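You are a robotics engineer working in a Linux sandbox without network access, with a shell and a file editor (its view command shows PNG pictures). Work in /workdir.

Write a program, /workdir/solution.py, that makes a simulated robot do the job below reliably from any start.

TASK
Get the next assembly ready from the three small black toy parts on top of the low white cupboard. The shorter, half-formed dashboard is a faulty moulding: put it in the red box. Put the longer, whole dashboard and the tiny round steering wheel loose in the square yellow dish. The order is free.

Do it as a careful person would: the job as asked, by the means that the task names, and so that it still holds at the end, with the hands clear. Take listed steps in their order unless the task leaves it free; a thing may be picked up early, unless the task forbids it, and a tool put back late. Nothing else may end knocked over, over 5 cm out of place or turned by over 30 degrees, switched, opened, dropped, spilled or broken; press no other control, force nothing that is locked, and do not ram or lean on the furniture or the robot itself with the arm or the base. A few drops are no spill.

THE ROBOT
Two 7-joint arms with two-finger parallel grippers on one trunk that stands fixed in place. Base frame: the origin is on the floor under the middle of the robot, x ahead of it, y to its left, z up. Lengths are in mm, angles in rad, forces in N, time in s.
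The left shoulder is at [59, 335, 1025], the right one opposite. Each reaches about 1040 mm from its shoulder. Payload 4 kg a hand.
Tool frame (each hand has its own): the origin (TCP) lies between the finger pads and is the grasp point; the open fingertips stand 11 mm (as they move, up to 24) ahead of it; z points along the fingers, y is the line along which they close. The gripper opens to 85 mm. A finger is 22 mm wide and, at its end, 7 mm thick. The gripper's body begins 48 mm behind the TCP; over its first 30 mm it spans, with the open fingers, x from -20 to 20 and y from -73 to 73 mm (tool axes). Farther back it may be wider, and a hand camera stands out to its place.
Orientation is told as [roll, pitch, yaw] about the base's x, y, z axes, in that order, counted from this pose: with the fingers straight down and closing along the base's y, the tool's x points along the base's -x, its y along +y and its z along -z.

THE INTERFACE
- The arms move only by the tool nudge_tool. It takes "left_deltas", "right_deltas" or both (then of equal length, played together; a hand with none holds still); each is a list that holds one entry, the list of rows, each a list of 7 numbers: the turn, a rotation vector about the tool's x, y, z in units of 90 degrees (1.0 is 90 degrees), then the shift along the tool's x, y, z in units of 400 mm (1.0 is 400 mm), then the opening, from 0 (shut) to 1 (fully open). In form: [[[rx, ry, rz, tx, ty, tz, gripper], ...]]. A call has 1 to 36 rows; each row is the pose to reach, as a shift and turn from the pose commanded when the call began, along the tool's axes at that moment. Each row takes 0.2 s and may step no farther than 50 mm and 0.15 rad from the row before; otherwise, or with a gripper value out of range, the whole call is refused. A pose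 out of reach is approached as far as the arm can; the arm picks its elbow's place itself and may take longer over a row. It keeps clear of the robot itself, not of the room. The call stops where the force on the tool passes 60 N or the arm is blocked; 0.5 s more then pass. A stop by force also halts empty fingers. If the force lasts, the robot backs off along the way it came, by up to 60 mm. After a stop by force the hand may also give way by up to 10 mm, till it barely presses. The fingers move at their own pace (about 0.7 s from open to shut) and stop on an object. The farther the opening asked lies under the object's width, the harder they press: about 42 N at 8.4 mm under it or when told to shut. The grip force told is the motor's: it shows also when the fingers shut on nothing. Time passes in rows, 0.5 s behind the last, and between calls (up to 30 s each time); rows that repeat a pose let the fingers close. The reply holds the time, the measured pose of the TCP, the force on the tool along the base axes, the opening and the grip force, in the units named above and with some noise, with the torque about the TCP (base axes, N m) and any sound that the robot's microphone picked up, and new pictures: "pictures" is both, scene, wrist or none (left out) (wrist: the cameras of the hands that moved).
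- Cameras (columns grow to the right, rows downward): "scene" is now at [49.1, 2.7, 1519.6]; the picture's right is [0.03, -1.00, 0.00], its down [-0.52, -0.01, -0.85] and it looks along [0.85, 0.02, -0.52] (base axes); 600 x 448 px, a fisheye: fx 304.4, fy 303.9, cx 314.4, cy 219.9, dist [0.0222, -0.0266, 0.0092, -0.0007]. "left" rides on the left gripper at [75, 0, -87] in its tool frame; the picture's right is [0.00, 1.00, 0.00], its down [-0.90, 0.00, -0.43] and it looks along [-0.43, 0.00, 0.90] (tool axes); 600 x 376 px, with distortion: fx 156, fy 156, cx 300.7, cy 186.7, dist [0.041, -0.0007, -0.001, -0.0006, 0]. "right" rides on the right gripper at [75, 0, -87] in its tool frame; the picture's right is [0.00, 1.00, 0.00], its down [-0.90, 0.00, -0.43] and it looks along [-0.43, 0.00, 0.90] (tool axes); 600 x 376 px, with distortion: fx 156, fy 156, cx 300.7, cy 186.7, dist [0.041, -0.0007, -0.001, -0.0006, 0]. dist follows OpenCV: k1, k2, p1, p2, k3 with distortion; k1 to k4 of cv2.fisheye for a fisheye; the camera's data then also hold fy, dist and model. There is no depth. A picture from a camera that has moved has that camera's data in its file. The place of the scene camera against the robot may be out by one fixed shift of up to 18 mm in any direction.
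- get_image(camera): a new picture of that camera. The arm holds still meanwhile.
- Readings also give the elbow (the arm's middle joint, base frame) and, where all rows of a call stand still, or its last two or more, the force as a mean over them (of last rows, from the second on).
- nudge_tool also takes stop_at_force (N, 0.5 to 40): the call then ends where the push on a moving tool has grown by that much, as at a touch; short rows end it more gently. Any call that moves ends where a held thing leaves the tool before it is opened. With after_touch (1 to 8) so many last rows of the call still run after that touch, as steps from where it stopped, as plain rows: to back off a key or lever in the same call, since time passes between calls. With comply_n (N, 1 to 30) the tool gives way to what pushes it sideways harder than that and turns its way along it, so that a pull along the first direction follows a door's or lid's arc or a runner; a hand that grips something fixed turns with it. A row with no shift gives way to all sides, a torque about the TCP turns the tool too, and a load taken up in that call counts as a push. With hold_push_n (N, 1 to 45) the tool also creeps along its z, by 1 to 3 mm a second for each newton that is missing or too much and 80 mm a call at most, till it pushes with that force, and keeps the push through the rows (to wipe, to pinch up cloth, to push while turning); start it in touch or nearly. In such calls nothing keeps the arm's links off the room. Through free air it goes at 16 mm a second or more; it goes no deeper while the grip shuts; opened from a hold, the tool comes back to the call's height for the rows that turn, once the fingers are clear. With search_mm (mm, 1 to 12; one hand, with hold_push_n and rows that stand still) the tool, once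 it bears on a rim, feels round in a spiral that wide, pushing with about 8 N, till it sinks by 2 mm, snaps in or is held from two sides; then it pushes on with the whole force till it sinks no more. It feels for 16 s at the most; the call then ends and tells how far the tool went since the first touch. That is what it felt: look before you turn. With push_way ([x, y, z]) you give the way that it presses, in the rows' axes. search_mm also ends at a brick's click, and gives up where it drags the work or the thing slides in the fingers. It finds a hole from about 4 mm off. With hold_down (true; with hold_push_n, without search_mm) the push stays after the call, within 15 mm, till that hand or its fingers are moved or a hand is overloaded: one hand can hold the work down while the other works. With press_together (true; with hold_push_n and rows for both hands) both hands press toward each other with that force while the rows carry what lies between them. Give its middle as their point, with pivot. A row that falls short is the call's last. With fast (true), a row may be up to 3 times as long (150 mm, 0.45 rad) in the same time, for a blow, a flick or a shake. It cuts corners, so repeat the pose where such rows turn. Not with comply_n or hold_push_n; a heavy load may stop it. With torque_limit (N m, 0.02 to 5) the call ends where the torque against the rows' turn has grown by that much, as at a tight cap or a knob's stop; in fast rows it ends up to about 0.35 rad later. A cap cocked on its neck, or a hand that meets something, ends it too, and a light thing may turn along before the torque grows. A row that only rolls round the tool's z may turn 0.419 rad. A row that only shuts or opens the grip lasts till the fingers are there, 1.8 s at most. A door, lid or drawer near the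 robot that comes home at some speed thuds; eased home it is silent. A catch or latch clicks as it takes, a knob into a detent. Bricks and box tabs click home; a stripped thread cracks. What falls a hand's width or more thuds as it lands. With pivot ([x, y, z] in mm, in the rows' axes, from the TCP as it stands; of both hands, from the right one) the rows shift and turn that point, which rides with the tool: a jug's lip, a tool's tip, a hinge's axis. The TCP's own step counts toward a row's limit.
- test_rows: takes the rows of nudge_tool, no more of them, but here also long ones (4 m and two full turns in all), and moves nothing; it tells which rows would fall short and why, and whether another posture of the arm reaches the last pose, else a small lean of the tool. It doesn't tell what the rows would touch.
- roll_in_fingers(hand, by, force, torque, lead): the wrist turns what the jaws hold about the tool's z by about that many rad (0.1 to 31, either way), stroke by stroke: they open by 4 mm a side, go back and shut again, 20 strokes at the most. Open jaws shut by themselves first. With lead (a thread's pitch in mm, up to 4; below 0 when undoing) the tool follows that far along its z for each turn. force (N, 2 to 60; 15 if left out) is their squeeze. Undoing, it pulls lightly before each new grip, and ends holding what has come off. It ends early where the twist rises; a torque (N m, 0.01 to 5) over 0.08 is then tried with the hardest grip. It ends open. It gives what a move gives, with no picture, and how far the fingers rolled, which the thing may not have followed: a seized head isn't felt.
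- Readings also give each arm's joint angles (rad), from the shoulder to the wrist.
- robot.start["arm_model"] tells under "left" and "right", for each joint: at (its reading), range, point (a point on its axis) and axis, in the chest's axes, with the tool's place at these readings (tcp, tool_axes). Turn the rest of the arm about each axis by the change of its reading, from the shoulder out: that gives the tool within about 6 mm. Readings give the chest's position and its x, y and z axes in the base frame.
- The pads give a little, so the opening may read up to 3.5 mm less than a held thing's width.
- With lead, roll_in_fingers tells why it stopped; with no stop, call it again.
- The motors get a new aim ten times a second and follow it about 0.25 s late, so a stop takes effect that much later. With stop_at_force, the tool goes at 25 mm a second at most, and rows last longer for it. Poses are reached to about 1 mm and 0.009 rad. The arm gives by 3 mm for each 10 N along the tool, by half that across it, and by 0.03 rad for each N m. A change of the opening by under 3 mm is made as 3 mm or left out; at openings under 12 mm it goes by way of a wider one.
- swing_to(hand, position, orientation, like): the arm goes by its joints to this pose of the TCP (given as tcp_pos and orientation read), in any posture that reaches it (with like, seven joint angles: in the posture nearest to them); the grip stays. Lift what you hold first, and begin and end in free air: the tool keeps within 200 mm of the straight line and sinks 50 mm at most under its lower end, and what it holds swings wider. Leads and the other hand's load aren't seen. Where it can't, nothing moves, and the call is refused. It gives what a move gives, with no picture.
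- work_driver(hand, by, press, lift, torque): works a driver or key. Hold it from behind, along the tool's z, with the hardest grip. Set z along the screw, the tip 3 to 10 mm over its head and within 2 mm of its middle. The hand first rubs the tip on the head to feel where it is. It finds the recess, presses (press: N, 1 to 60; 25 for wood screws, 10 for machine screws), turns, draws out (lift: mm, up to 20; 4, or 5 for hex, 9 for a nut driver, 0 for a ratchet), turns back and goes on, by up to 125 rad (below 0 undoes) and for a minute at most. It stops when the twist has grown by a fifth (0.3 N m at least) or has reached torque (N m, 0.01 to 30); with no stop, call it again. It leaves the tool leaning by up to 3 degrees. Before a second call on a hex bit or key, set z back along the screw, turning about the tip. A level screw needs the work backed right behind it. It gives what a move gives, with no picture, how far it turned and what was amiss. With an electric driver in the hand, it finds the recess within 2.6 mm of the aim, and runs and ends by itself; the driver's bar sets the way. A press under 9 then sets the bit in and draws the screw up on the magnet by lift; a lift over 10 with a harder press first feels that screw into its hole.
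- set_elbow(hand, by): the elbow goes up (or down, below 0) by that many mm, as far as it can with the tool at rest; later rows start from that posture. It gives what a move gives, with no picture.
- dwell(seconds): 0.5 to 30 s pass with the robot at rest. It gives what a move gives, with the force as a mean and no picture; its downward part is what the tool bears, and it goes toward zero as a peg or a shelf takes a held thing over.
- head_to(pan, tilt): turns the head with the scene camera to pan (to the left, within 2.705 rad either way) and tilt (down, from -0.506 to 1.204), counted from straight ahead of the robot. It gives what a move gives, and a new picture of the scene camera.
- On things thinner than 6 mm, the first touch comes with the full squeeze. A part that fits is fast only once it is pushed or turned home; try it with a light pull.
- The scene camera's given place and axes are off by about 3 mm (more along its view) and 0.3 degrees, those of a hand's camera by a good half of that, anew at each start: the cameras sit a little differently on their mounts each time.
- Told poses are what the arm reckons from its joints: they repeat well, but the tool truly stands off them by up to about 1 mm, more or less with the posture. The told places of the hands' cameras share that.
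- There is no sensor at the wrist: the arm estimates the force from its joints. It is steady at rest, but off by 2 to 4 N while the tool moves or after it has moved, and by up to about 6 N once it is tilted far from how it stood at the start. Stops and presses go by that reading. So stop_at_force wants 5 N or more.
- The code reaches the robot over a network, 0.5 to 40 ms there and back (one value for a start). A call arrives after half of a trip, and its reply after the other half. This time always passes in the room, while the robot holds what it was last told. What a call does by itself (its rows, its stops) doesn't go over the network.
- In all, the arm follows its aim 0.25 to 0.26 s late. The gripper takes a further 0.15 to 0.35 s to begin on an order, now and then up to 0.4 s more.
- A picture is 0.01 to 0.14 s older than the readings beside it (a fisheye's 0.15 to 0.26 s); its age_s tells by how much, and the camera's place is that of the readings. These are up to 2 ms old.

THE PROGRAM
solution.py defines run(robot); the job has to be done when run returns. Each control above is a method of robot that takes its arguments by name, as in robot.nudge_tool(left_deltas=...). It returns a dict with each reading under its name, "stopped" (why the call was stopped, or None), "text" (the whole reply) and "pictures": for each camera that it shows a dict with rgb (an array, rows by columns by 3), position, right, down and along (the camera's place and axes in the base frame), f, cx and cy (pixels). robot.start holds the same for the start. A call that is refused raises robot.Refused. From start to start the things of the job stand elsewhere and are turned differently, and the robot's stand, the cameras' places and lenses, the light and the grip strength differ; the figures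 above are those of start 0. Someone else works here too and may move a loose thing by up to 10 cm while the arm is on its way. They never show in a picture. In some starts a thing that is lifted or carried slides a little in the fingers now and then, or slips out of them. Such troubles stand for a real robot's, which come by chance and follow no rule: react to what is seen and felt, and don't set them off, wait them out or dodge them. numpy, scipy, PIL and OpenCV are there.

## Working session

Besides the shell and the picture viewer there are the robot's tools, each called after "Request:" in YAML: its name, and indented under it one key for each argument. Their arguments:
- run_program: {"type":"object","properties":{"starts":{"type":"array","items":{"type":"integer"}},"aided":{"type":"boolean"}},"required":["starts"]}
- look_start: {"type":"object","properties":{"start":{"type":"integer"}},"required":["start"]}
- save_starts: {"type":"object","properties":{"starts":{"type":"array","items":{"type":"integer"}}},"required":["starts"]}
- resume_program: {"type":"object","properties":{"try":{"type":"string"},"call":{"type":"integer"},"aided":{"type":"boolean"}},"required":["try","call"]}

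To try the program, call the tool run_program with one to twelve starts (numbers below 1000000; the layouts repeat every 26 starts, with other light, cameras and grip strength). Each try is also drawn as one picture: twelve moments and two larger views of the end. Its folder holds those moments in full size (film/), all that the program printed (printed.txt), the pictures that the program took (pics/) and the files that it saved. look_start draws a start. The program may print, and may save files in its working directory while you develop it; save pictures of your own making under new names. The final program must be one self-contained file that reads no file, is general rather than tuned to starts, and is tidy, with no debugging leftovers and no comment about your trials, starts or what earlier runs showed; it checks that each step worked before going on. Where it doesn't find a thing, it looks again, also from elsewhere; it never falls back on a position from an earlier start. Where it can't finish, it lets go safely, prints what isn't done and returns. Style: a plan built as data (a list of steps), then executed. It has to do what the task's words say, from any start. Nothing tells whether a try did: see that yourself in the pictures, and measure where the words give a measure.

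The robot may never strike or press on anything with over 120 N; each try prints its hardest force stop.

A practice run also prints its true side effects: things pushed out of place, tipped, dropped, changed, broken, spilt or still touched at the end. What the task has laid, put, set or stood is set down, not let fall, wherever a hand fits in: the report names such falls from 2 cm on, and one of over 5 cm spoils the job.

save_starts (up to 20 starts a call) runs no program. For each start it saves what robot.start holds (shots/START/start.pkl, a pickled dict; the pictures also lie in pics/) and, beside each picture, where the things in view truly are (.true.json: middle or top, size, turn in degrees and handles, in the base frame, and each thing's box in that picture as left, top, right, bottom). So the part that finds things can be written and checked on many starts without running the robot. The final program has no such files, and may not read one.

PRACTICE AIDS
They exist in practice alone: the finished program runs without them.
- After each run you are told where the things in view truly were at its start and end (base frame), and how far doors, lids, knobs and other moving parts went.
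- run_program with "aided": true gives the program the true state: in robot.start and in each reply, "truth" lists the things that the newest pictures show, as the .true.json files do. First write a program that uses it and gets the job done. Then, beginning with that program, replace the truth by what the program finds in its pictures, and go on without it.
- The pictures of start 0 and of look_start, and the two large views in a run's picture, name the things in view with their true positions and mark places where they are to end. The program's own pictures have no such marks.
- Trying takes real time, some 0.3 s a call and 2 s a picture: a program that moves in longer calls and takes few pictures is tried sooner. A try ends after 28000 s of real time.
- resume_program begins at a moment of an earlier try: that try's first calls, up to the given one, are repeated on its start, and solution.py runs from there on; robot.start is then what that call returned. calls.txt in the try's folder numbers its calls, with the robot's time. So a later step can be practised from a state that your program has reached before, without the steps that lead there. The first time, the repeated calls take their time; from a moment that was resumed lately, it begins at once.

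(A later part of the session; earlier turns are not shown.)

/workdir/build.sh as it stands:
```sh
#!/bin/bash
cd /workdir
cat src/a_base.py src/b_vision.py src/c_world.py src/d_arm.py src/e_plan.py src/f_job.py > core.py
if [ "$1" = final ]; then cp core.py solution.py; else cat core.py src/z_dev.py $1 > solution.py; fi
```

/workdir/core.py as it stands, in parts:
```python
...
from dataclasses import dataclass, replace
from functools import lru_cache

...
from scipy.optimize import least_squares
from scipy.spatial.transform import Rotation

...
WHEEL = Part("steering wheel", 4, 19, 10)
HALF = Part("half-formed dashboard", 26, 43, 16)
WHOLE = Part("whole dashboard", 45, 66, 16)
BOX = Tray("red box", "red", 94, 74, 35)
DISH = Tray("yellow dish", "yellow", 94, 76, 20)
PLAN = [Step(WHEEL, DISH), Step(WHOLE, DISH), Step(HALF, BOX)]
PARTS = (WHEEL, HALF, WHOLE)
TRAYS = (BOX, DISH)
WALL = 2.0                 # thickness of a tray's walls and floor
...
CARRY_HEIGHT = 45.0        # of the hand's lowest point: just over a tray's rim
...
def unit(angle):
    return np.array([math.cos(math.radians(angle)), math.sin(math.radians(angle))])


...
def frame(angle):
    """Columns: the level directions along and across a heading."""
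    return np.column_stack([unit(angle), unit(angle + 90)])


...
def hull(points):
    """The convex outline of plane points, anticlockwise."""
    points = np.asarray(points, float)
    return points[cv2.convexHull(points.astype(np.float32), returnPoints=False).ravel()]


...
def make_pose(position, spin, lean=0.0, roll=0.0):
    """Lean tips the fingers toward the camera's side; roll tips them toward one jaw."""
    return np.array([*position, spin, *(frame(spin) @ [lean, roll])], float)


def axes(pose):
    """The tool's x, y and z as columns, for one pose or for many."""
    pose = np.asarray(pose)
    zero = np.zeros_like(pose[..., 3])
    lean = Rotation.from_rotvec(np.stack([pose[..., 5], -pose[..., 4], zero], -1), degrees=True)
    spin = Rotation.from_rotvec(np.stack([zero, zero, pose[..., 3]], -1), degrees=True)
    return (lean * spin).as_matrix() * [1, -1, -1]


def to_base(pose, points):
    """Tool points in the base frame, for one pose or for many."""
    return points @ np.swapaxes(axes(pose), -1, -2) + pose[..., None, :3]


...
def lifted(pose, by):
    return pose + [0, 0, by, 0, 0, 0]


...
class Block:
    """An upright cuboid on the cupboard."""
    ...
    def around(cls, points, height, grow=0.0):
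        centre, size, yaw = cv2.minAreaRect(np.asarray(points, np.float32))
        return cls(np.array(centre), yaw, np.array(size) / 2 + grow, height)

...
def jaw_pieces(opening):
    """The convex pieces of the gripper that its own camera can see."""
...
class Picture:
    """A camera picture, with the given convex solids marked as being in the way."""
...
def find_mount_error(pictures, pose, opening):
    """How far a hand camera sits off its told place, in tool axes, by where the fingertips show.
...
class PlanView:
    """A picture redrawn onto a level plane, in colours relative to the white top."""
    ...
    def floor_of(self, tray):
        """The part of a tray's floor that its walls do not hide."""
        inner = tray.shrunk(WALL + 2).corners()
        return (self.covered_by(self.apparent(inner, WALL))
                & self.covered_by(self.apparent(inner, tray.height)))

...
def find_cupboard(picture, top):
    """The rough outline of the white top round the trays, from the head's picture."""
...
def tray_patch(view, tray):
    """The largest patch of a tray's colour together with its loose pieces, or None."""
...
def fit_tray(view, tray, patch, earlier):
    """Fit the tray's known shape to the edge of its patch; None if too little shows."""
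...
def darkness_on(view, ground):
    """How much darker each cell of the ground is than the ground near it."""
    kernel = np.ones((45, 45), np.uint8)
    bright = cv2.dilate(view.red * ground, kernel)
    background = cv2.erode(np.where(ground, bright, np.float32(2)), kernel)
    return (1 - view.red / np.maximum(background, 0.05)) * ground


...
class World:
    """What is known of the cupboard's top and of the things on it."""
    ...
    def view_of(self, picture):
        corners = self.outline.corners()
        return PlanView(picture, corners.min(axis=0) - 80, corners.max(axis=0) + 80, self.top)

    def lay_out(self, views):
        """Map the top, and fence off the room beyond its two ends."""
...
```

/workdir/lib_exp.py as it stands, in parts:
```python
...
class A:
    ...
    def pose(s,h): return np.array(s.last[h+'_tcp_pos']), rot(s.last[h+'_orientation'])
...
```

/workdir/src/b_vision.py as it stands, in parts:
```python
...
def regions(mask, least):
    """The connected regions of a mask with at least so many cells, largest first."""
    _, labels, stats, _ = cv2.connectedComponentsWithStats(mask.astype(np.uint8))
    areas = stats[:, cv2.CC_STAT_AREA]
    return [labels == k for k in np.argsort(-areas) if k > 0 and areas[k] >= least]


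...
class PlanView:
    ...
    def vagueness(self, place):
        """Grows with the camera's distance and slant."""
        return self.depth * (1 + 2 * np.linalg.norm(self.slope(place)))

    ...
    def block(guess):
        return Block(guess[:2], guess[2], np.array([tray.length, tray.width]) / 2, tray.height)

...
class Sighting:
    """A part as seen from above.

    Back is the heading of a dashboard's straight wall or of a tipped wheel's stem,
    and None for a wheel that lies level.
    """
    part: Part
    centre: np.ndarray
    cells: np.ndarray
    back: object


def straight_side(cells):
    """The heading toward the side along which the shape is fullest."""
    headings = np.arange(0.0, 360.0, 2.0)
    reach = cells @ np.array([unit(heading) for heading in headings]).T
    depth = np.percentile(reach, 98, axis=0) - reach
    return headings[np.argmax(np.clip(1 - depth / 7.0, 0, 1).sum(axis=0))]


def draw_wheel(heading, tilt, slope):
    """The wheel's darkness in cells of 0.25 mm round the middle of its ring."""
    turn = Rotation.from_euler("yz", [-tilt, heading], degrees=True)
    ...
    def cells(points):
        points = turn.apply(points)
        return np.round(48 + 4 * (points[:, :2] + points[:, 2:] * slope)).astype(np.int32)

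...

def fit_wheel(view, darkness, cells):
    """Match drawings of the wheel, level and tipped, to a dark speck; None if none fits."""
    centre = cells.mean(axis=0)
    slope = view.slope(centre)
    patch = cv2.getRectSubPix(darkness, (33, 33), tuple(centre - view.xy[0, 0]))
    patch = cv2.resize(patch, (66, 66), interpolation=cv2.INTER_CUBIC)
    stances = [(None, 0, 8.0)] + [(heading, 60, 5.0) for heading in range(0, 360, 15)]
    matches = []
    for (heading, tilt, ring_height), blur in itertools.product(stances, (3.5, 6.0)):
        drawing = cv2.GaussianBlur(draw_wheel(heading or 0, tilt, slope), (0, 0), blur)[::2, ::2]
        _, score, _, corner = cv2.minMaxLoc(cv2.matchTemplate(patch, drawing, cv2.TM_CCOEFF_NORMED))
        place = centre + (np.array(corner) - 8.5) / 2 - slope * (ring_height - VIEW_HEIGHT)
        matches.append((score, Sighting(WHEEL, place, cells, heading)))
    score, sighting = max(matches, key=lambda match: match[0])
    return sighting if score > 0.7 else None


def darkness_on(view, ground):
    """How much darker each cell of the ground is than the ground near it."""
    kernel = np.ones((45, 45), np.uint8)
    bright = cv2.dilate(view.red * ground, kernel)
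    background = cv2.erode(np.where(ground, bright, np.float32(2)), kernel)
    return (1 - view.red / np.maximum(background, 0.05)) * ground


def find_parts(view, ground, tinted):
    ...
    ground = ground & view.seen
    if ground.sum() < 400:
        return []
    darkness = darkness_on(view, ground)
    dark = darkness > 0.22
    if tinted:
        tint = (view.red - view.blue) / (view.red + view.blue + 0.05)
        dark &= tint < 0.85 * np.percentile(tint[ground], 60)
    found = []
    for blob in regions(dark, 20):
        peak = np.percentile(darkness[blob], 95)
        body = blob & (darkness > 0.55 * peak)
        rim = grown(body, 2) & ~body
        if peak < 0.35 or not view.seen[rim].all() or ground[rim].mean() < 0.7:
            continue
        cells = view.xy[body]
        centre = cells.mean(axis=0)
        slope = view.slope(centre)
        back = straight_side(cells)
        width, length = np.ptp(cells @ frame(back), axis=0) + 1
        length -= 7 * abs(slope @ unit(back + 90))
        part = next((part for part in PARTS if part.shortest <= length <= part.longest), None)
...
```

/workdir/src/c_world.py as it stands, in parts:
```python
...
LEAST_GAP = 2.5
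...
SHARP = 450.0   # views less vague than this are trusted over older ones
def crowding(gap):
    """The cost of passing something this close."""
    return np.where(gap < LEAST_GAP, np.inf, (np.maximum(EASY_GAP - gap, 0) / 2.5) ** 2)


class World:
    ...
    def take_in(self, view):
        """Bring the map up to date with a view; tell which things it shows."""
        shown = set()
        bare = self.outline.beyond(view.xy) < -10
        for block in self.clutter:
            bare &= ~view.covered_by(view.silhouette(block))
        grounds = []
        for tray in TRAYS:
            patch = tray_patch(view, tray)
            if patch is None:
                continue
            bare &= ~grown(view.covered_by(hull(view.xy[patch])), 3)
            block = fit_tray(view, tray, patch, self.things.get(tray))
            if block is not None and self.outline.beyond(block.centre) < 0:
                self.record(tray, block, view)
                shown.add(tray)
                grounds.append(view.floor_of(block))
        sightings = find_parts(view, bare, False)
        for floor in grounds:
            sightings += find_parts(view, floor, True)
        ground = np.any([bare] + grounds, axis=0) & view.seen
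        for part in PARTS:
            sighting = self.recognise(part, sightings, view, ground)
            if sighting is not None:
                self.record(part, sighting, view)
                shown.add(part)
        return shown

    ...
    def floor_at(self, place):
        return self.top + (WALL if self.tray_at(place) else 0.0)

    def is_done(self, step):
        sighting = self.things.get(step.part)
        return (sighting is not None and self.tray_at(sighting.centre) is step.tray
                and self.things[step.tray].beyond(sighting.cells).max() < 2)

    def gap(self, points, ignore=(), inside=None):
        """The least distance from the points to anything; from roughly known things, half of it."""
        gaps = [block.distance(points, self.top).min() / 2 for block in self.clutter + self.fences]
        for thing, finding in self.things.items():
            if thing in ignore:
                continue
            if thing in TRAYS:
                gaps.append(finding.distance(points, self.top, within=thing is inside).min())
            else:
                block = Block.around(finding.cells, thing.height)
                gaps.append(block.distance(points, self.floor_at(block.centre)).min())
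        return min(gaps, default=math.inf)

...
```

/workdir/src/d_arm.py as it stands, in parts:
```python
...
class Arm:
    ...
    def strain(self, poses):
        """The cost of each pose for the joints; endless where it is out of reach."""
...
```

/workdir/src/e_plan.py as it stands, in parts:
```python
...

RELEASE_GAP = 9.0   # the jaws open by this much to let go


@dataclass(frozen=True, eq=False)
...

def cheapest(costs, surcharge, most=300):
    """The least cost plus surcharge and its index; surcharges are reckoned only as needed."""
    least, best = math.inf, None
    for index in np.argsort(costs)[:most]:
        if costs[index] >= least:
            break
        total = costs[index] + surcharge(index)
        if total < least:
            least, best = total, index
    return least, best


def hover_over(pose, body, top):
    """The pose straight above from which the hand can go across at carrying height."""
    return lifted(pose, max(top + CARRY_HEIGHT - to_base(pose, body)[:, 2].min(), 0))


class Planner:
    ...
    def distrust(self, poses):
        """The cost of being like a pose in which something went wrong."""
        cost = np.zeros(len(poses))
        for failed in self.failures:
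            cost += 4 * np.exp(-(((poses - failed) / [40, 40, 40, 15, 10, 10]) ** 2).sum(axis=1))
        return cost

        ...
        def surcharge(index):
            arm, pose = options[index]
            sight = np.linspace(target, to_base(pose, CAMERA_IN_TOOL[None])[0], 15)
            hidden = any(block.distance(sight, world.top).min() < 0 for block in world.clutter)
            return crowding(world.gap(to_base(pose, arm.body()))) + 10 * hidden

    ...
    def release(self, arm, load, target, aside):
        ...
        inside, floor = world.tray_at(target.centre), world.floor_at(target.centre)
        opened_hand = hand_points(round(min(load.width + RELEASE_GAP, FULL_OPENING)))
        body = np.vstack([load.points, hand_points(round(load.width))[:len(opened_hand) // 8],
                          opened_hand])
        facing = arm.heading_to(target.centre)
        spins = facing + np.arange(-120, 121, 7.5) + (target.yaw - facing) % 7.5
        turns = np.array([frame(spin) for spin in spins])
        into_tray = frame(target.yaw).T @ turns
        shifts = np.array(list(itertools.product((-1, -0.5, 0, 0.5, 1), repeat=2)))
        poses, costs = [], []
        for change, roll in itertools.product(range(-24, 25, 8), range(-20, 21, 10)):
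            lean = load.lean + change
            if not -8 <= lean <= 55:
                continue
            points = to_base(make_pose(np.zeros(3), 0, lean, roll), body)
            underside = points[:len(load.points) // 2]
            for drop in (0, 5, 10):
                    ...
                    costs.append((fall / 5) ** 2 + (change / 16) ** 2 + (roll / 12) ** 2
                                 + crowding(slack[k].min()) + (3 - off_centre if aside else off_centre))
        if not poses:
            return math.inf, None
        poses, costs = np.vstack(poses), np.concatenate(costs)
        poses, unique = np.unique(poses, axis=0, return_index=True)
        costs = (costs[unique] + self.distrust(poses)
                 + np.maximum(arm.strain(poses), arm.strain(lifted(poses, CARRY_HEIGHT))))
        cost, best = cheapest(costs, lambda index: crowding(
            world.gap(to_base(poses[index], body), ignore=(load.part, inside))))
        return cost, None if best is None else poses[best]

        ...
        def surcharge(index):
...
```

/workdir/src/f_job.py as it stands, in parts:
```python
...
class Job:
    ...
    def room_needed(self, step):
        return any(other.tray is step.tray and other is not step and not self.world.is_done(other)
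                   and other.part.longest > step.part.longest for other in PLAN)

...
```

View /workdir/runs/010_start12/film.png

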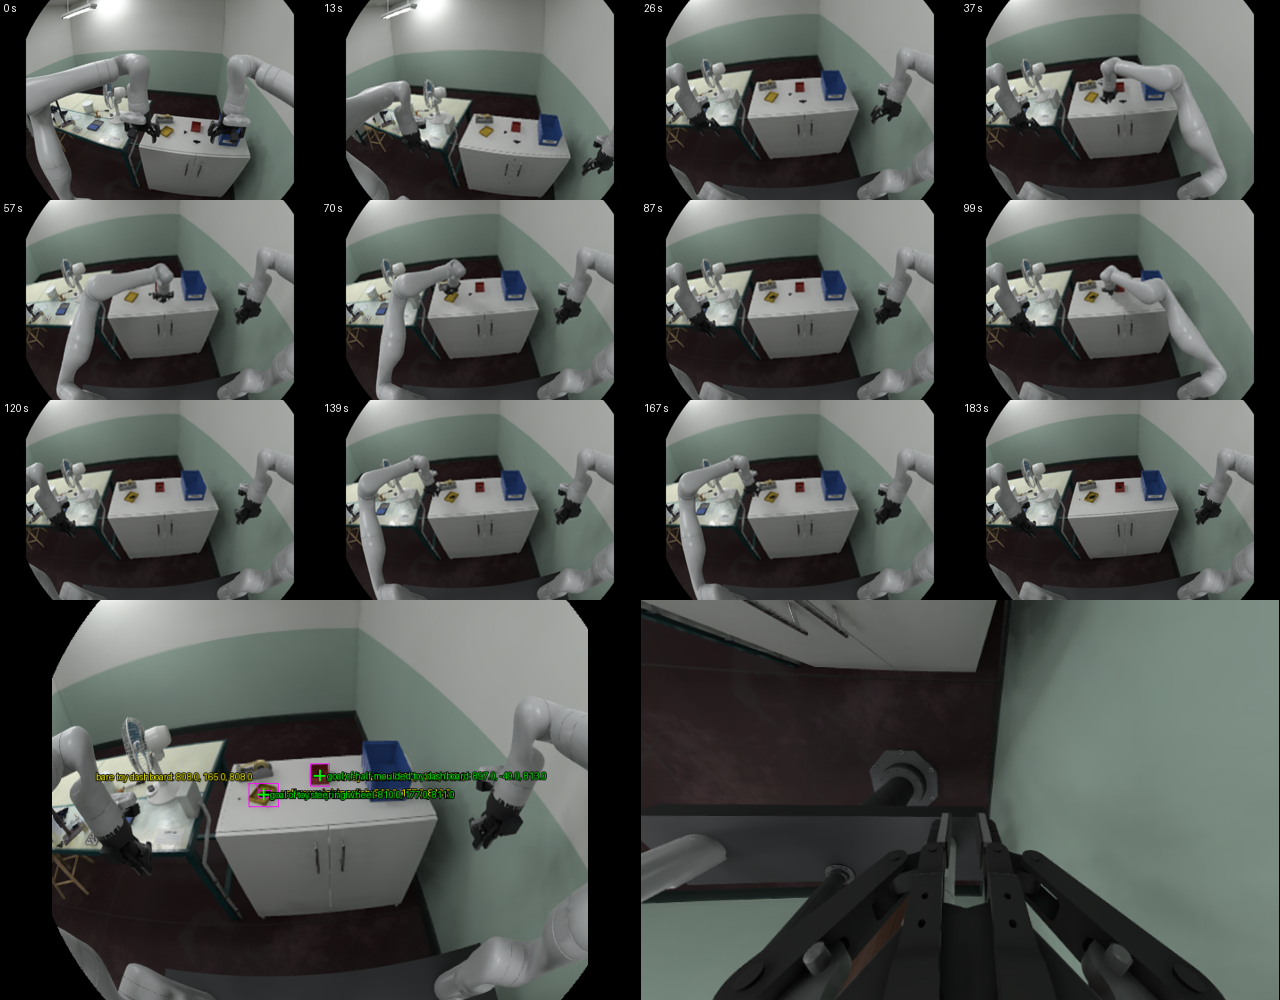

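```bash
cd /workdir && cat > dev.py <<'E'
import pickle,glob,sys,time
import core
from core import *
NAMES={WHEEL:'toy steering wheel',HALF:'half-moulded toy dashboard',WHOLE:'bare toy dashboard',BOX:'red reject box',DISH:'yellow weighing dish'}
def load(run):
    O=[pickle.load(open(f,'rb')) for f in sorted(glob.glob(f'runs/{run}/obs*.pkl'))]
    for o in O: o['T']={t['name']:t for t in o['truth']}
    return O
def mounts(O):
    M={}
    for h in ('left','right'):
        S=[o for o in O[:6] if o['hand']==h]
        M[h]=find_mount_error([Picture(o['data']) for o in S],S[-1]['pose'],S[-1]['width'])
    return M
def picture(o,m):
    sol=list(jaw_pieces(round(np.clip(o['width'],0,85))))
    if o['load'] is not None: sol.append(o['load'])
    return Picture(o['data'],[to_base(o['pose'],s) for s in sol],axes(o['pose'])@m)
def world(run,O,M):
    w=World(find_cupboard(Picture(pickle.load(open(f'runs/{run}/scene.pkl','rb'))['pictures']['scene']),800))
    w.lay_out([w.view_of(picture(o,M[o['hand']])) for o in O[:6]]); return w
def bgr(v,gain=210): return (np.clip(np.dstack([v.blue,v.green,v.red]),0,1.2)*gain).astype(np.uint8)
def sheet(tiles,n,name='view/a.png'):
    while len(tiles)%n: tiles.append(tiles[0]*0)
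    cv2.imwrite(name,np.vstack([np.hstack(tiles[i:i+n]) for i in range(0,len(tiles),n)]))
E
python3 - <<'E'
from dev import *
tiles=[];t2=[]
for run,i,tray in (('010_start0',9,DISH),('010_start0',13,DISH),('010_start0',17,BOX),('010_start12',0,DISH),('010_start19',0,DISH),('010_start19',9,DISH),('010_start19',13,BOX),('010_start12',13,BOX)):
    O=load(run); M=mounts(O); o=O[i]; c=np.array(o['T'][NAMES[tray]]['centre'][:2])
    v=PlanView(picture(o,M[o['hand']]),c-80,c+80,800)
    b=fit_tray(v,tray,tray_patch(v,tray),None); g=v.floor_of(b)&v.seen
    im=cv2.resize(bgr(v),None,fx=2.3,fy=2.3,interpolation=cv2.INTER_CUBIC)
    cs,_=cv2.findContours(g.astype(np.uint8),0,1); cv2.drawContours(im,[(c_*2.3).astype(np.int32) for c_ in cs],-1,(0,255,0),1)
    tiles.append(im)
    d=darkness_on(v,g); tint=(v.red-v.blue)/(v.red+v.blue+0.05); tint=1-tint/np.percentile(tint[g],60)
    t2.append(cv2.resize((np.clip(np.dstack([0*d,tint*g,d]),0,1)*255).astype(np.uint8),None,fx=2.3,fy=2.3,interpolation=0))
sheet(tiles[:4]+t2[:4]+tiles[4:]+t2[4:],4)
E
```

```text
(no output)
```

View /workdir/view/a.png

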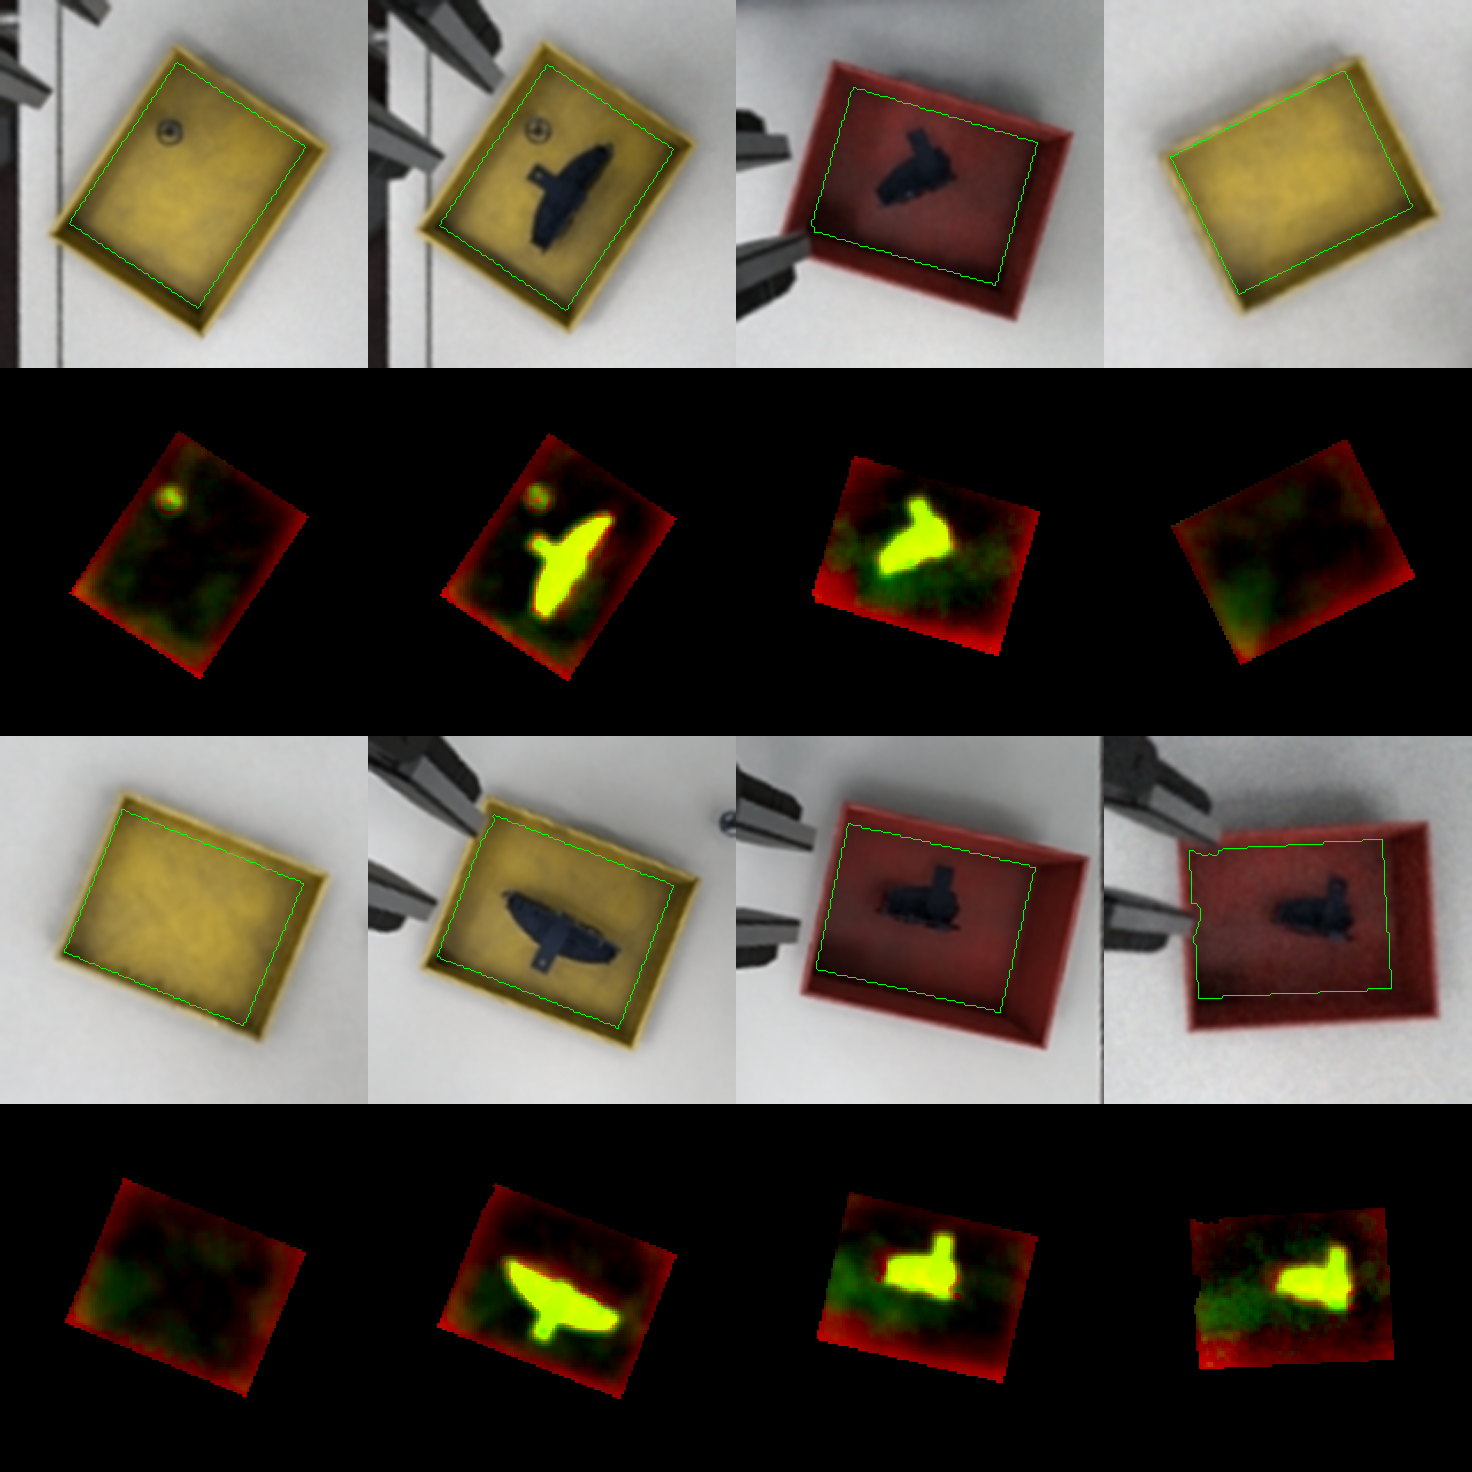

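```bash
cd /workdir && cat > ed.py <<'E'
def rep(f,old,new):
    p=f'/workdir/src/{f}.py'; s=open(p).read(); assert s.count(old)==1,(f,s.count(old),old[:60]); open(p,'w').write(s.replace(old,new))
def span(f,a,b,new):
    p=f'/workdir/src/{f}.py'; s=open(p).read(); i=s.index(a); j=s.index(b,i) if b else len(s); open(p,'w').write(s[:i]+new+s[j:])
E
python3 - <<'E'
from ed import *
span('b_vision','def darkness_on','    found = []','''def dips(values, ground, size, least):
    """By what share each cell of the ground falls short of the ground near it."""
    kernel = np.ones((size, size), np.uint8)
    highs = cv2.dilate(values * ground, kernel)
    level = cv2.erode(np.where(ground, highs, np.float32(9)), kernel)
    return np.minimum(1 - values / np.maximum(level, least), 1) * ground


def find_parts(view, ground, tinted):
    """The parts on a piece of ground: they darken the white top, or dull a tray's tinted floor."""
    ground = ground & view.seen
    if ground.sum() < 400:
        return []
    if tinted:
        tint = (view.red - view.blue) / (view.red + view.blue + 0.05)
        darkness = dips(tint, ground, 17, max(0.7 * float(np.percentile(tint[ground], 70)), 0.1))
    else:
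        darkness = dips(view.red, ground, 45, 0.05)
''')
rep('b_vision','''regions(dark, 20)''','''regions(darkness > 0.2, 20)''')
rep('b_vision','''peak < 0.35''','''peak < 0.3''')
rep('b_vision','''    back: object

''','''    back: object

    @cached_property
    def tree(self):
        return KDTree(self.cells)

    def distance(self, points, floor):
        """The least distance from the points to the part, where that is small."""
        above = np.maximum(points[..., 2] - floor - self.part.height, 0)
        near = (above < 50) & (np.abs(points[..., :2] - self.centre).max(axis=-1) < 80)
        return np.hypot(self.tree.query(points[near][:, :2])[0], above[near]).min(initial=50.0)

''')
rep('a_base','from functools import lru_cache','from functools import cached_property, lru_cache')
rep('a_base','from scipy.spatial.transform','from scipy.spatial import KDTree\nfrom scipy.spatial.transform')
rep('c_world','''                block = Block.around(finding.cells, thing.height)
                gaps.append(block.distance(points, self.floor_at(block.centre)).min())
''','''                gaps.append(finding.distance(points, self.floor_at(finding.centre)))
''')
rep('c_world','''                grounds.append(view.floor_of(block))
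''','''                if view.vagueness(block.centre) < SHARP:
                    grounds.append(view.floor_of(block))
''')
span('e_plan','def cheapest','def hover_over','''def cheapest(costs, surcharge):
    """The least cost plus surcharge, and its index.

    Surcharges are reckoned only while they can matter, and for ever fewer of the dearer options.
    """
    order = np.argsort(costs)[:np.isfinite(costs).sum()]
    if len(order) > 300:
        order = order[np.unique(np.geomspace(1, len(order), 400).astype(int)) - 1]
    least, best = math.inf, None
    for index in order:
        if costs[index] >= least:
            break
        total = costs[index] + surcharge(index)
        if total < least:
            least, best = total, index
    return least, best


''')
span('e_plan','        shifts = np.array(list(itertools.product((-1, -0.5','        cost, best = cheapest(costs, lambda','''        shifts = np.array(list(itertools.product((-1, -0.75, -0.4, 0, 0.4, 0.75, 1), repeat=2)))
        poses, costs = [], []
        for change, roll in itertools.product(range(-24, 25, 8), range(-20, 21, 10)):
            lean = load.lean + change
            if not -8 <= lean <= 55:
                continue
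            points = to_base(make_pose(np.zeros(3), 0, lean, roll), body)
            underside = points[:len(load.points) // 2]
            for drop in (0, 5, 10, 16):
                z = floor + 1.0 + drop - points[:, 2].min()
                fall = z + underside[:, 2].mean() - floor
                if fall > LONGEST_FALL:
                    continue
                low = points[points[:, 2] + z < world.top + max(target.height, 10) + 4, :2]
                spread = into_tray @ hull(np.vstack([low, underside[:, :2]])).T
                middle = (spread.max(axis=2) + spread.min(axis=2)) / 2
                slack = target.half - WALL - np.ptp(spread, axis=2) / 2
                play = np.maximum(slack - 5, 0)
                play[play < 2] = 0
                spin, shift = np.nonzero((slack.min(axis=1) >= LEAST_GAP)[:, None]
                                         & ((play[:, None] > 0) | (shifts == 0)).all(axis=2))
                offsets = shifts[shift] * play[spin]
                poses.append(np.column_stack([
                    target.centre + (offsets - middle[spin]) @ frame(target.yaw).T,
                    np.full(len(spin), z), spins[spin], turns[spin] @ [lean, roll]]))
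                off_centre = np.linalg.norm(offsets, axis=1) / 12
                costs.append((fall / 5) ** 2 + (change / 16) ** 2 + (roll / 12) ** 2
                             + crowding((slack[spin] - np.abs(offsets)).min(axis=1))
                             + (3 - off_centre if aside else off_centre))
        if not sum(map(len, costs)):
            return math.inf, None
        poses, costs = np.vstack(poses), np.concatenate(costs)
        costs += self.distrust(poses) + arm.strain(lifted(poses, CARRY_HEIGHT))
''')
rep('e_plan','RELEASE_GAP = 9.0   # the jaws open by this much to let go\n','RELEASE_GAP = 9.0     # the jaws open by this much to let go\nLONGEST_FALL = 18.0   # of a part that is let go where the hand cannot get lower\n')
span('a_base','def axes(pose)','def to_base','''def axes(pose):
    """The tool's x, y and z as columns, for one pose or for many."""
    spin, tilt_x, tilt_y = np.radians(np.moveaxis(pose[..., 3:], -1, 0))
    zero = np.zeros_like(spin)
    lean = Rotation.from_rotvec(np.stack([tilt_y, -tilt_x, zero], axis=-1)).as_matrix()
    cos, sin = np.cos(spin), np.sin(spin)
    upright = np.stack([cos, sin, zero, sin, -cos, zero, zero, zero, zero - 1], axis=-1)
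    return lean @ upright.reshape(lean.shape)


''')
rep('f_job','''        return any(other.tray is step.tray and other is not step and not self.world.is_done(other)
                   and other.part.longest > step.part.longest for other in PLAN)''','''        return any(other.tray is step.tray and other is not step and not self.world.is_done(other)
                   for other in PLAN)''')
E
./build.sh; python3 t_plan.py | cut -c1-200 | awk 'NR%3==0'
cat > t_see.py <<'E'
from dev import *
runs=sorted(sum([glob.glob('runs/'+a) for a in sys.argv[1:]],[]))
for r in runs:
    run=r[5:]; O=load(run); M=mounts(O); w=world(run,O,M); ALL=[]; fp=core.find_parts
    def spy(v,g,t):
        x=fp(v,g,t); ALL.extend((p,t) for p in x); return x
    core.find_parts=spy; line=''; n=0
    for i,o in enumerate(O):
        ALL.clear(); P=picture(o,M[o['hand']]); v=w.view_of(P); sh=w.take_in(v)
        for p,t in ALL:
            tr=o['T'].get(NAMES[p.part])
            if tr is None or np.linalg.norm(p.centre-tr['centre'][:2])>13: line+=f" FALSE[{i} {p.part.name[:4]} {p.centre.round()} {'tray' if t else ''} v{v.vagueness(p.centre):.0f}]"
            else: n+=1
        for th,nm in NAMES.items():
            tr=o['T'].get(nm)
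            if tr is None or th in sh or tr['centre'][2]>822: continue
            c=np.array(tr['centre'][:2]); rad=45 if th in TRAYS else th.longest/2
            m=np.linalg.norm(v.xy-c,axis=-1)<rad
            if v.vagueness(c)<400 and v.seen[m].mean()>(0.6 if th in TRAYS else 0.97): line+=f" MISS[{i} {th.name[:4]} v{v.vagueness(c):.0f}]"
    core.find_parts=fp
    print(run,n,line)
E
python3 t_see.py '010*'
```

```text
2 [626. -57.]  | stee l w11 s-30 l8>s-3 l8 r0 f1 c2/1 n1 1.0s | whol l w52 s0 l16>s27 l8 r0 f2 c3/2 n1 0.9s | half r w4 s-0 l24>s24 l32 r-0 f4 c4/1 n1 0.7s
5 [ 695. -126.]  | stee r w11 s15 l0>s-4 l0 r0 f1 c2/2 n1 0.9s | whol r w52 s0 l8>s-34 l0 r0 f2 c2/2 n1 0.3s | half r w4 s-0 l32>s59 l40 r-10 f6 c8/5 n1 2.8s
8 [667. 217.]  | stee l w11 s-15 l0>s-31 l0 r0 f1 c1/1 n1 0.7s | whol l w52 s0 l8>s-61 l0 r0 f2 c2/2 n1 0.5s | half r w4 s0 l16>s22 l16 r-0 f1 c2/0 n1 0.3s
11 [741. -98.]  | stee r w11 s15 l16>s47 l24 r0 f2 c2/2 n1 0.9s | whol r w52 s0 l24>s47 l40 r0 f6 c6/5 n1 3.2s | half r w4 s-0 l24>s2 l32 r0 f4 c4/1 n1 0.4s
14 [ 733. -145.]  | stee r w11 s15 l8>s68 l8 r0 f1 c2/1 n1 0.6s | whol l w26 s-90 l16>s30 l16 r-0 f1 c5/2 n1 3.7s | half r w4 s-0 l24>s12 l32 r10 f3 c4/1 n1 0.8s
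17 [580. -31.]  | stee l w11 s-30 l0>s-15 l0 r0 f1 c1/1 n1 1.0s | whol r w52 s0 l24>s45 l16 r-0 f7 c6/5 n1 3.5s | half r w4 s-0 l32>s-1 l40 r0 f4 c4/1 n1 0.7s
20 [770.  -6.]  | stee l w11 s-30 l24>s-15 l24 r0 f1 c2/1 n1 0.8s | whol l w52 s0 l24>s-75 l16 r10 f7 c10/9 n1 1.9s | half l w4 s-10 l40>s-43 l40 r-0 f1 c6/0 n1 0.4s
23 [701.  43.]  | stee l w11 s-30 l8>s-12 l8 r0 f1 c1/1 n1 0.7s | whol r w52 s0 l32>s48 l24 r0 f7 c6/5 n1 3.0s | half r w4 s0 l24>s18 l24 r-0 f1 c3/0 n1 0.3s
010_start0 40  MISS[9 stee v217] MISS[13 stee v273] MISS[13 whol v225] MISS[17 half v219] MISS[18 half v235] MISS[19 stee v266] MISS[19 whol v219]
010_start12 58  MISS[9 whol v215] FALSE[14 stee [864. -17.] tray v282] FALSE[15 stee [787. 217.] tray v333] FALSE[20 stee [789. 218.] tray v301] FALSE[23 stee [789. 218.] tray v300] FALSE[24 stee [789. 217.] tray v306] FALSE[27 stee [791. 217.] tray v304]
010_start19 68  MISS[9 whol v225] MISS[13 half v284] MISS[14 half v278] MISS[15 whol v230] MISS[16 whol v334] MISS[17 whol v364] MISS[18 whol v364] MISS[19 whol v364] MISS[20 whol v366] MISS[21 whol v363] MISS[23 whol v224] MISS[24 whol v368] MISS[25 whol v365] MISS[26 whol v365] MISS[27 whol v362] MISS[28 whol v363] MISS[30 whol v226]
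```

```bash
cd /workdir && cat > t_tray.py <<'E'
from dev import *
tiles=[];t2=[]
for a in sys.argv[1:]:
    run,i,tray=a.split(':'); i=int(i); tray=DISH if tray=='d' else BOX
    O=load(run); M=mounts(O); o=O[i]; c=np.array(o['T'][NAMES[tray]]['centre'][:2])
    V=PlanView(picture(o,M[o['hand']]),c-400,c+400,800)
    b=fit_tray(V,tray,tray_patch(V,tray),None); g=V.floor_of(b)&V.seen; sl=np.s_[330:470,330:470]
    tiles.append(cv2.resize(bgr(V)[sl],None,fx=2,fy=2,interpolation=cv2.INTER_CUBIC))
    D=[]; dp=core.dips
    core.dips=lambda *a:(D.append(dp(*a)),D[-1])[1]
    r=find_parts(V,g,True); core.dips=dp; d=D[0]
    print(a,[(p.part.name,p.centre.round()) for p in r])
    t2.append(cv2.resize((np.clip(np.dstack([g*0.3,d,d>0.2]),0,1)*255).astype(np.uint8)[sl],None,fx=2,fy=2,interpolation=0))
sheet(tiles+t2,len(tiles))
E
python3 t_tray.py 010_start0:9:d 010_start0:13:d 010_start0:17:b 010_start12:14:b 010_start12:20:d; sed -n '/^def find_parts/,$p' src/b_vision.py
```

```text
010_start0:9:d [('steering wheel', array([591.,  55.]))]
010_start0:13:d [('whole dashboard', array([602.,  83.])), ('steering wheel', array([591.,  55.]))]
010_start0:17:b [('half-formed dashboard', array([ 819., -150.]))]
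010_start12:14:b [('half-formed dashboard', array([910., -53.])), ('steering wheel', array([863., -17.]))]
010_start12:20:d [('whole dashboard', array([811., 170.])), ('steering wheel', array([789., 218.]))]
def find_parts(view, ground, tinted):
    """The parts on a piece of ground: they darken the white top, or dull a tray's tinted floor."""
    ground = ground & view.seen
    if ground.sum() < 400:
        return []
    if tinted:
        tint = (view.red - view.blue) / (view.red + view.blue + 0.05)
        darkness = dips(tint, ground, 17, max(0.7 * float(np.percentile(tint[ground], 70)), 0.1))
    else:
        darkness = dips(view.red, ground, 45, 0.05)
    found = []
    for blob in regions(darkness > 0.2, 20):
        peak = np.percentile(darkness[blob], 95)
        body = blob & (darkness > 0.55 * peak)
        rim = grown(body, 2) & ~body
        if peak < 0.3 or not view.seen[rim].all() or ground[rim].mean() < 0.7:
            continue
        cells = view.xy[body]
        centre = cells.mean(axis=0)
        slope = view.slope(centre)
        back = straight_side(cells)
        width, length = np.ptp(cells @ frame(back), axis=0) + 1
        length -= 7 * abs(slope @ unit(back + 90))
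        part = next((part for part in PARTS if part.shortest <= length <= part.longest), None)
        if part is None or not 6 <= width <= 48 or np.linalg.norm(slope) > 1.3:
            continue
        if part is WHEEL:
            found.append(fit_wheel(view, darkness, cells))
        elif peak > 0.5 and len(cells) > 7 * length:
            found.append(Sighting(part, centre, cells, back))
    return [sighting for sighting in found if sighting is not None]
```

View /workdir/view/a.png

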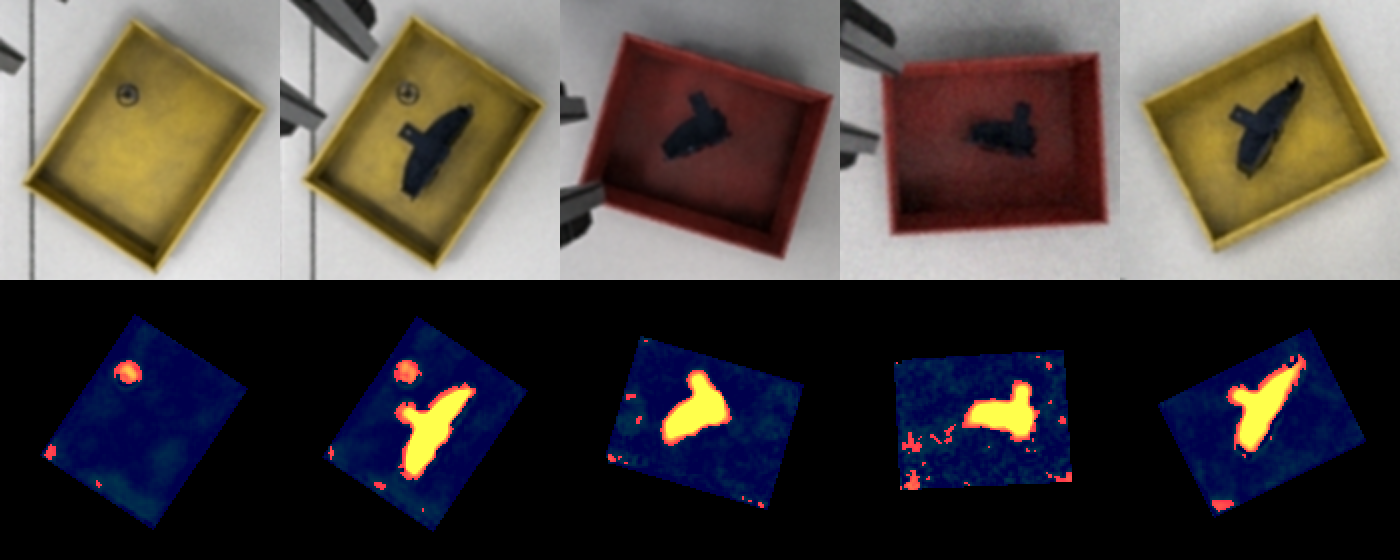

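```bash
cd /workdir && python3 - <<'E'
from ed import *
span('b_vision','def fit_wheel','    stances =','''def specks(patch):
    """How dark the small specks in a patch are; lines, corners and large shapes give nothing."""
    levels = []
    for angle in range(0, 180, 15):
        ends = np.round([11 + 11 * unit(angle), 11 - 11 * unit(angle)]).astype(np.int32)
        line = cv2.polylines(np.zeros((23, 23), np.uint8), [ends], False, 1)
        levels.append(cv2.morphologyEx(patch, cv2.MORPH_CLOSE, line | line[::-1, ::-1]))
    return 1 - patch / np.maximum(np.min(levels, axis=0), 0.02)


def fit_wheel(view, cells):
    """Match drawings of the wheel, level and tipped, to a dark speck; None if none fits."""
    centre = cells.mean(axis=0)
    slope = view.slope(centre)
    patch = specks(cv2.getRectSubPix(view.red, (65, 65), tuple(centre - view.xy[0, 0])))[16:49, 16:49]
    if np.percentile(patch[11:22, 11:22], 80) < 0.18:
        return None
    patch = cv2.resize(patch, (66, 66), interpolation=cv2.INTER_CUBIC)
''')
rep('b_vision','fit_wheel(view, darkness, cells))','fit_wheel(view, cells))')
s=open('t_see.py').read()
s=s.replace("        ALL.clear();","        if o['load'] is not None:\n            for q in PARTS:\n                tr=o['T'].get(NAMES[q])\n                if tr and tr['centre'][2]>830: w.things.pop(q,None)\n        ALL.clear();")
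open('t_see.py','w').write(s)
E
./build.sh; python3 t_see.py '010*'; python3 t_vis.py 2>&1 | tail -3 | cut -c1-420
```

```text
010_start0 40 
010_start12 58  FALSE[14 stee [863. -18.] tray v280] FALSE[20 stee [787. 221.] tray v297] FALSE[23 stee [787. 220.] tray v296] FALSE[24 stee [787. 220.] tray v301] FALSE[27 stee [788. 221.] tray v299]
010_start19 68 
14  01:t0 None [-1.5  0.9] 02:t0 None [-1.6  1. ] 03:t0 None [-1.6  0.8] 04:t0 None [-1.3 -0.1] 05:t0 None [-1.2  0.3] 06:t0 None [-1.1  0. ] 09:t0 none 10:t0 None [-1.5  0.1] 11:t1 none 13:t0 None [-0.7 -0.5] 14:t4 none 16:t60 285 [-1.5  3.3]
40  01:t0 None [ 1.8 -2.9] 02:t0 None [ 1.7 -2.4] 03:t0 None [ 1.5 -2.2] 04:t0 none 05:t0 None [ 3.3 -1.2] 06:t0 None [ 2.7 -1.1] 10:t0 None [ 2.5 -1.9] 11:t4 none 13:t60 195 [ 5.1 -1.3] 14:t60 165 [ 5.1 -3.3] 15:t60 165 [ 5.2 -3.2] 16:t60 165 [ 5.1 -2.8] 18:t60 285 [1.8 1.8] 19:t60 150 [2.9 1. ]
66  01:t0 None [-1.9  3.7] 02:t0 None [-1.2  3.8] 03:t0 None [-1.6  3.5] 05:t0 None [-0.4  3.6] 06:t0 None [-0.9  2.8] 10:t0 None [-0.4  3.1] 11:t3 none 13:t0 None [-0.2  3.4] 14:t1 none 16:t60 345 [-5.1  4.2] 17:t59 none 19:t60 330 [-3.   5.2]
```

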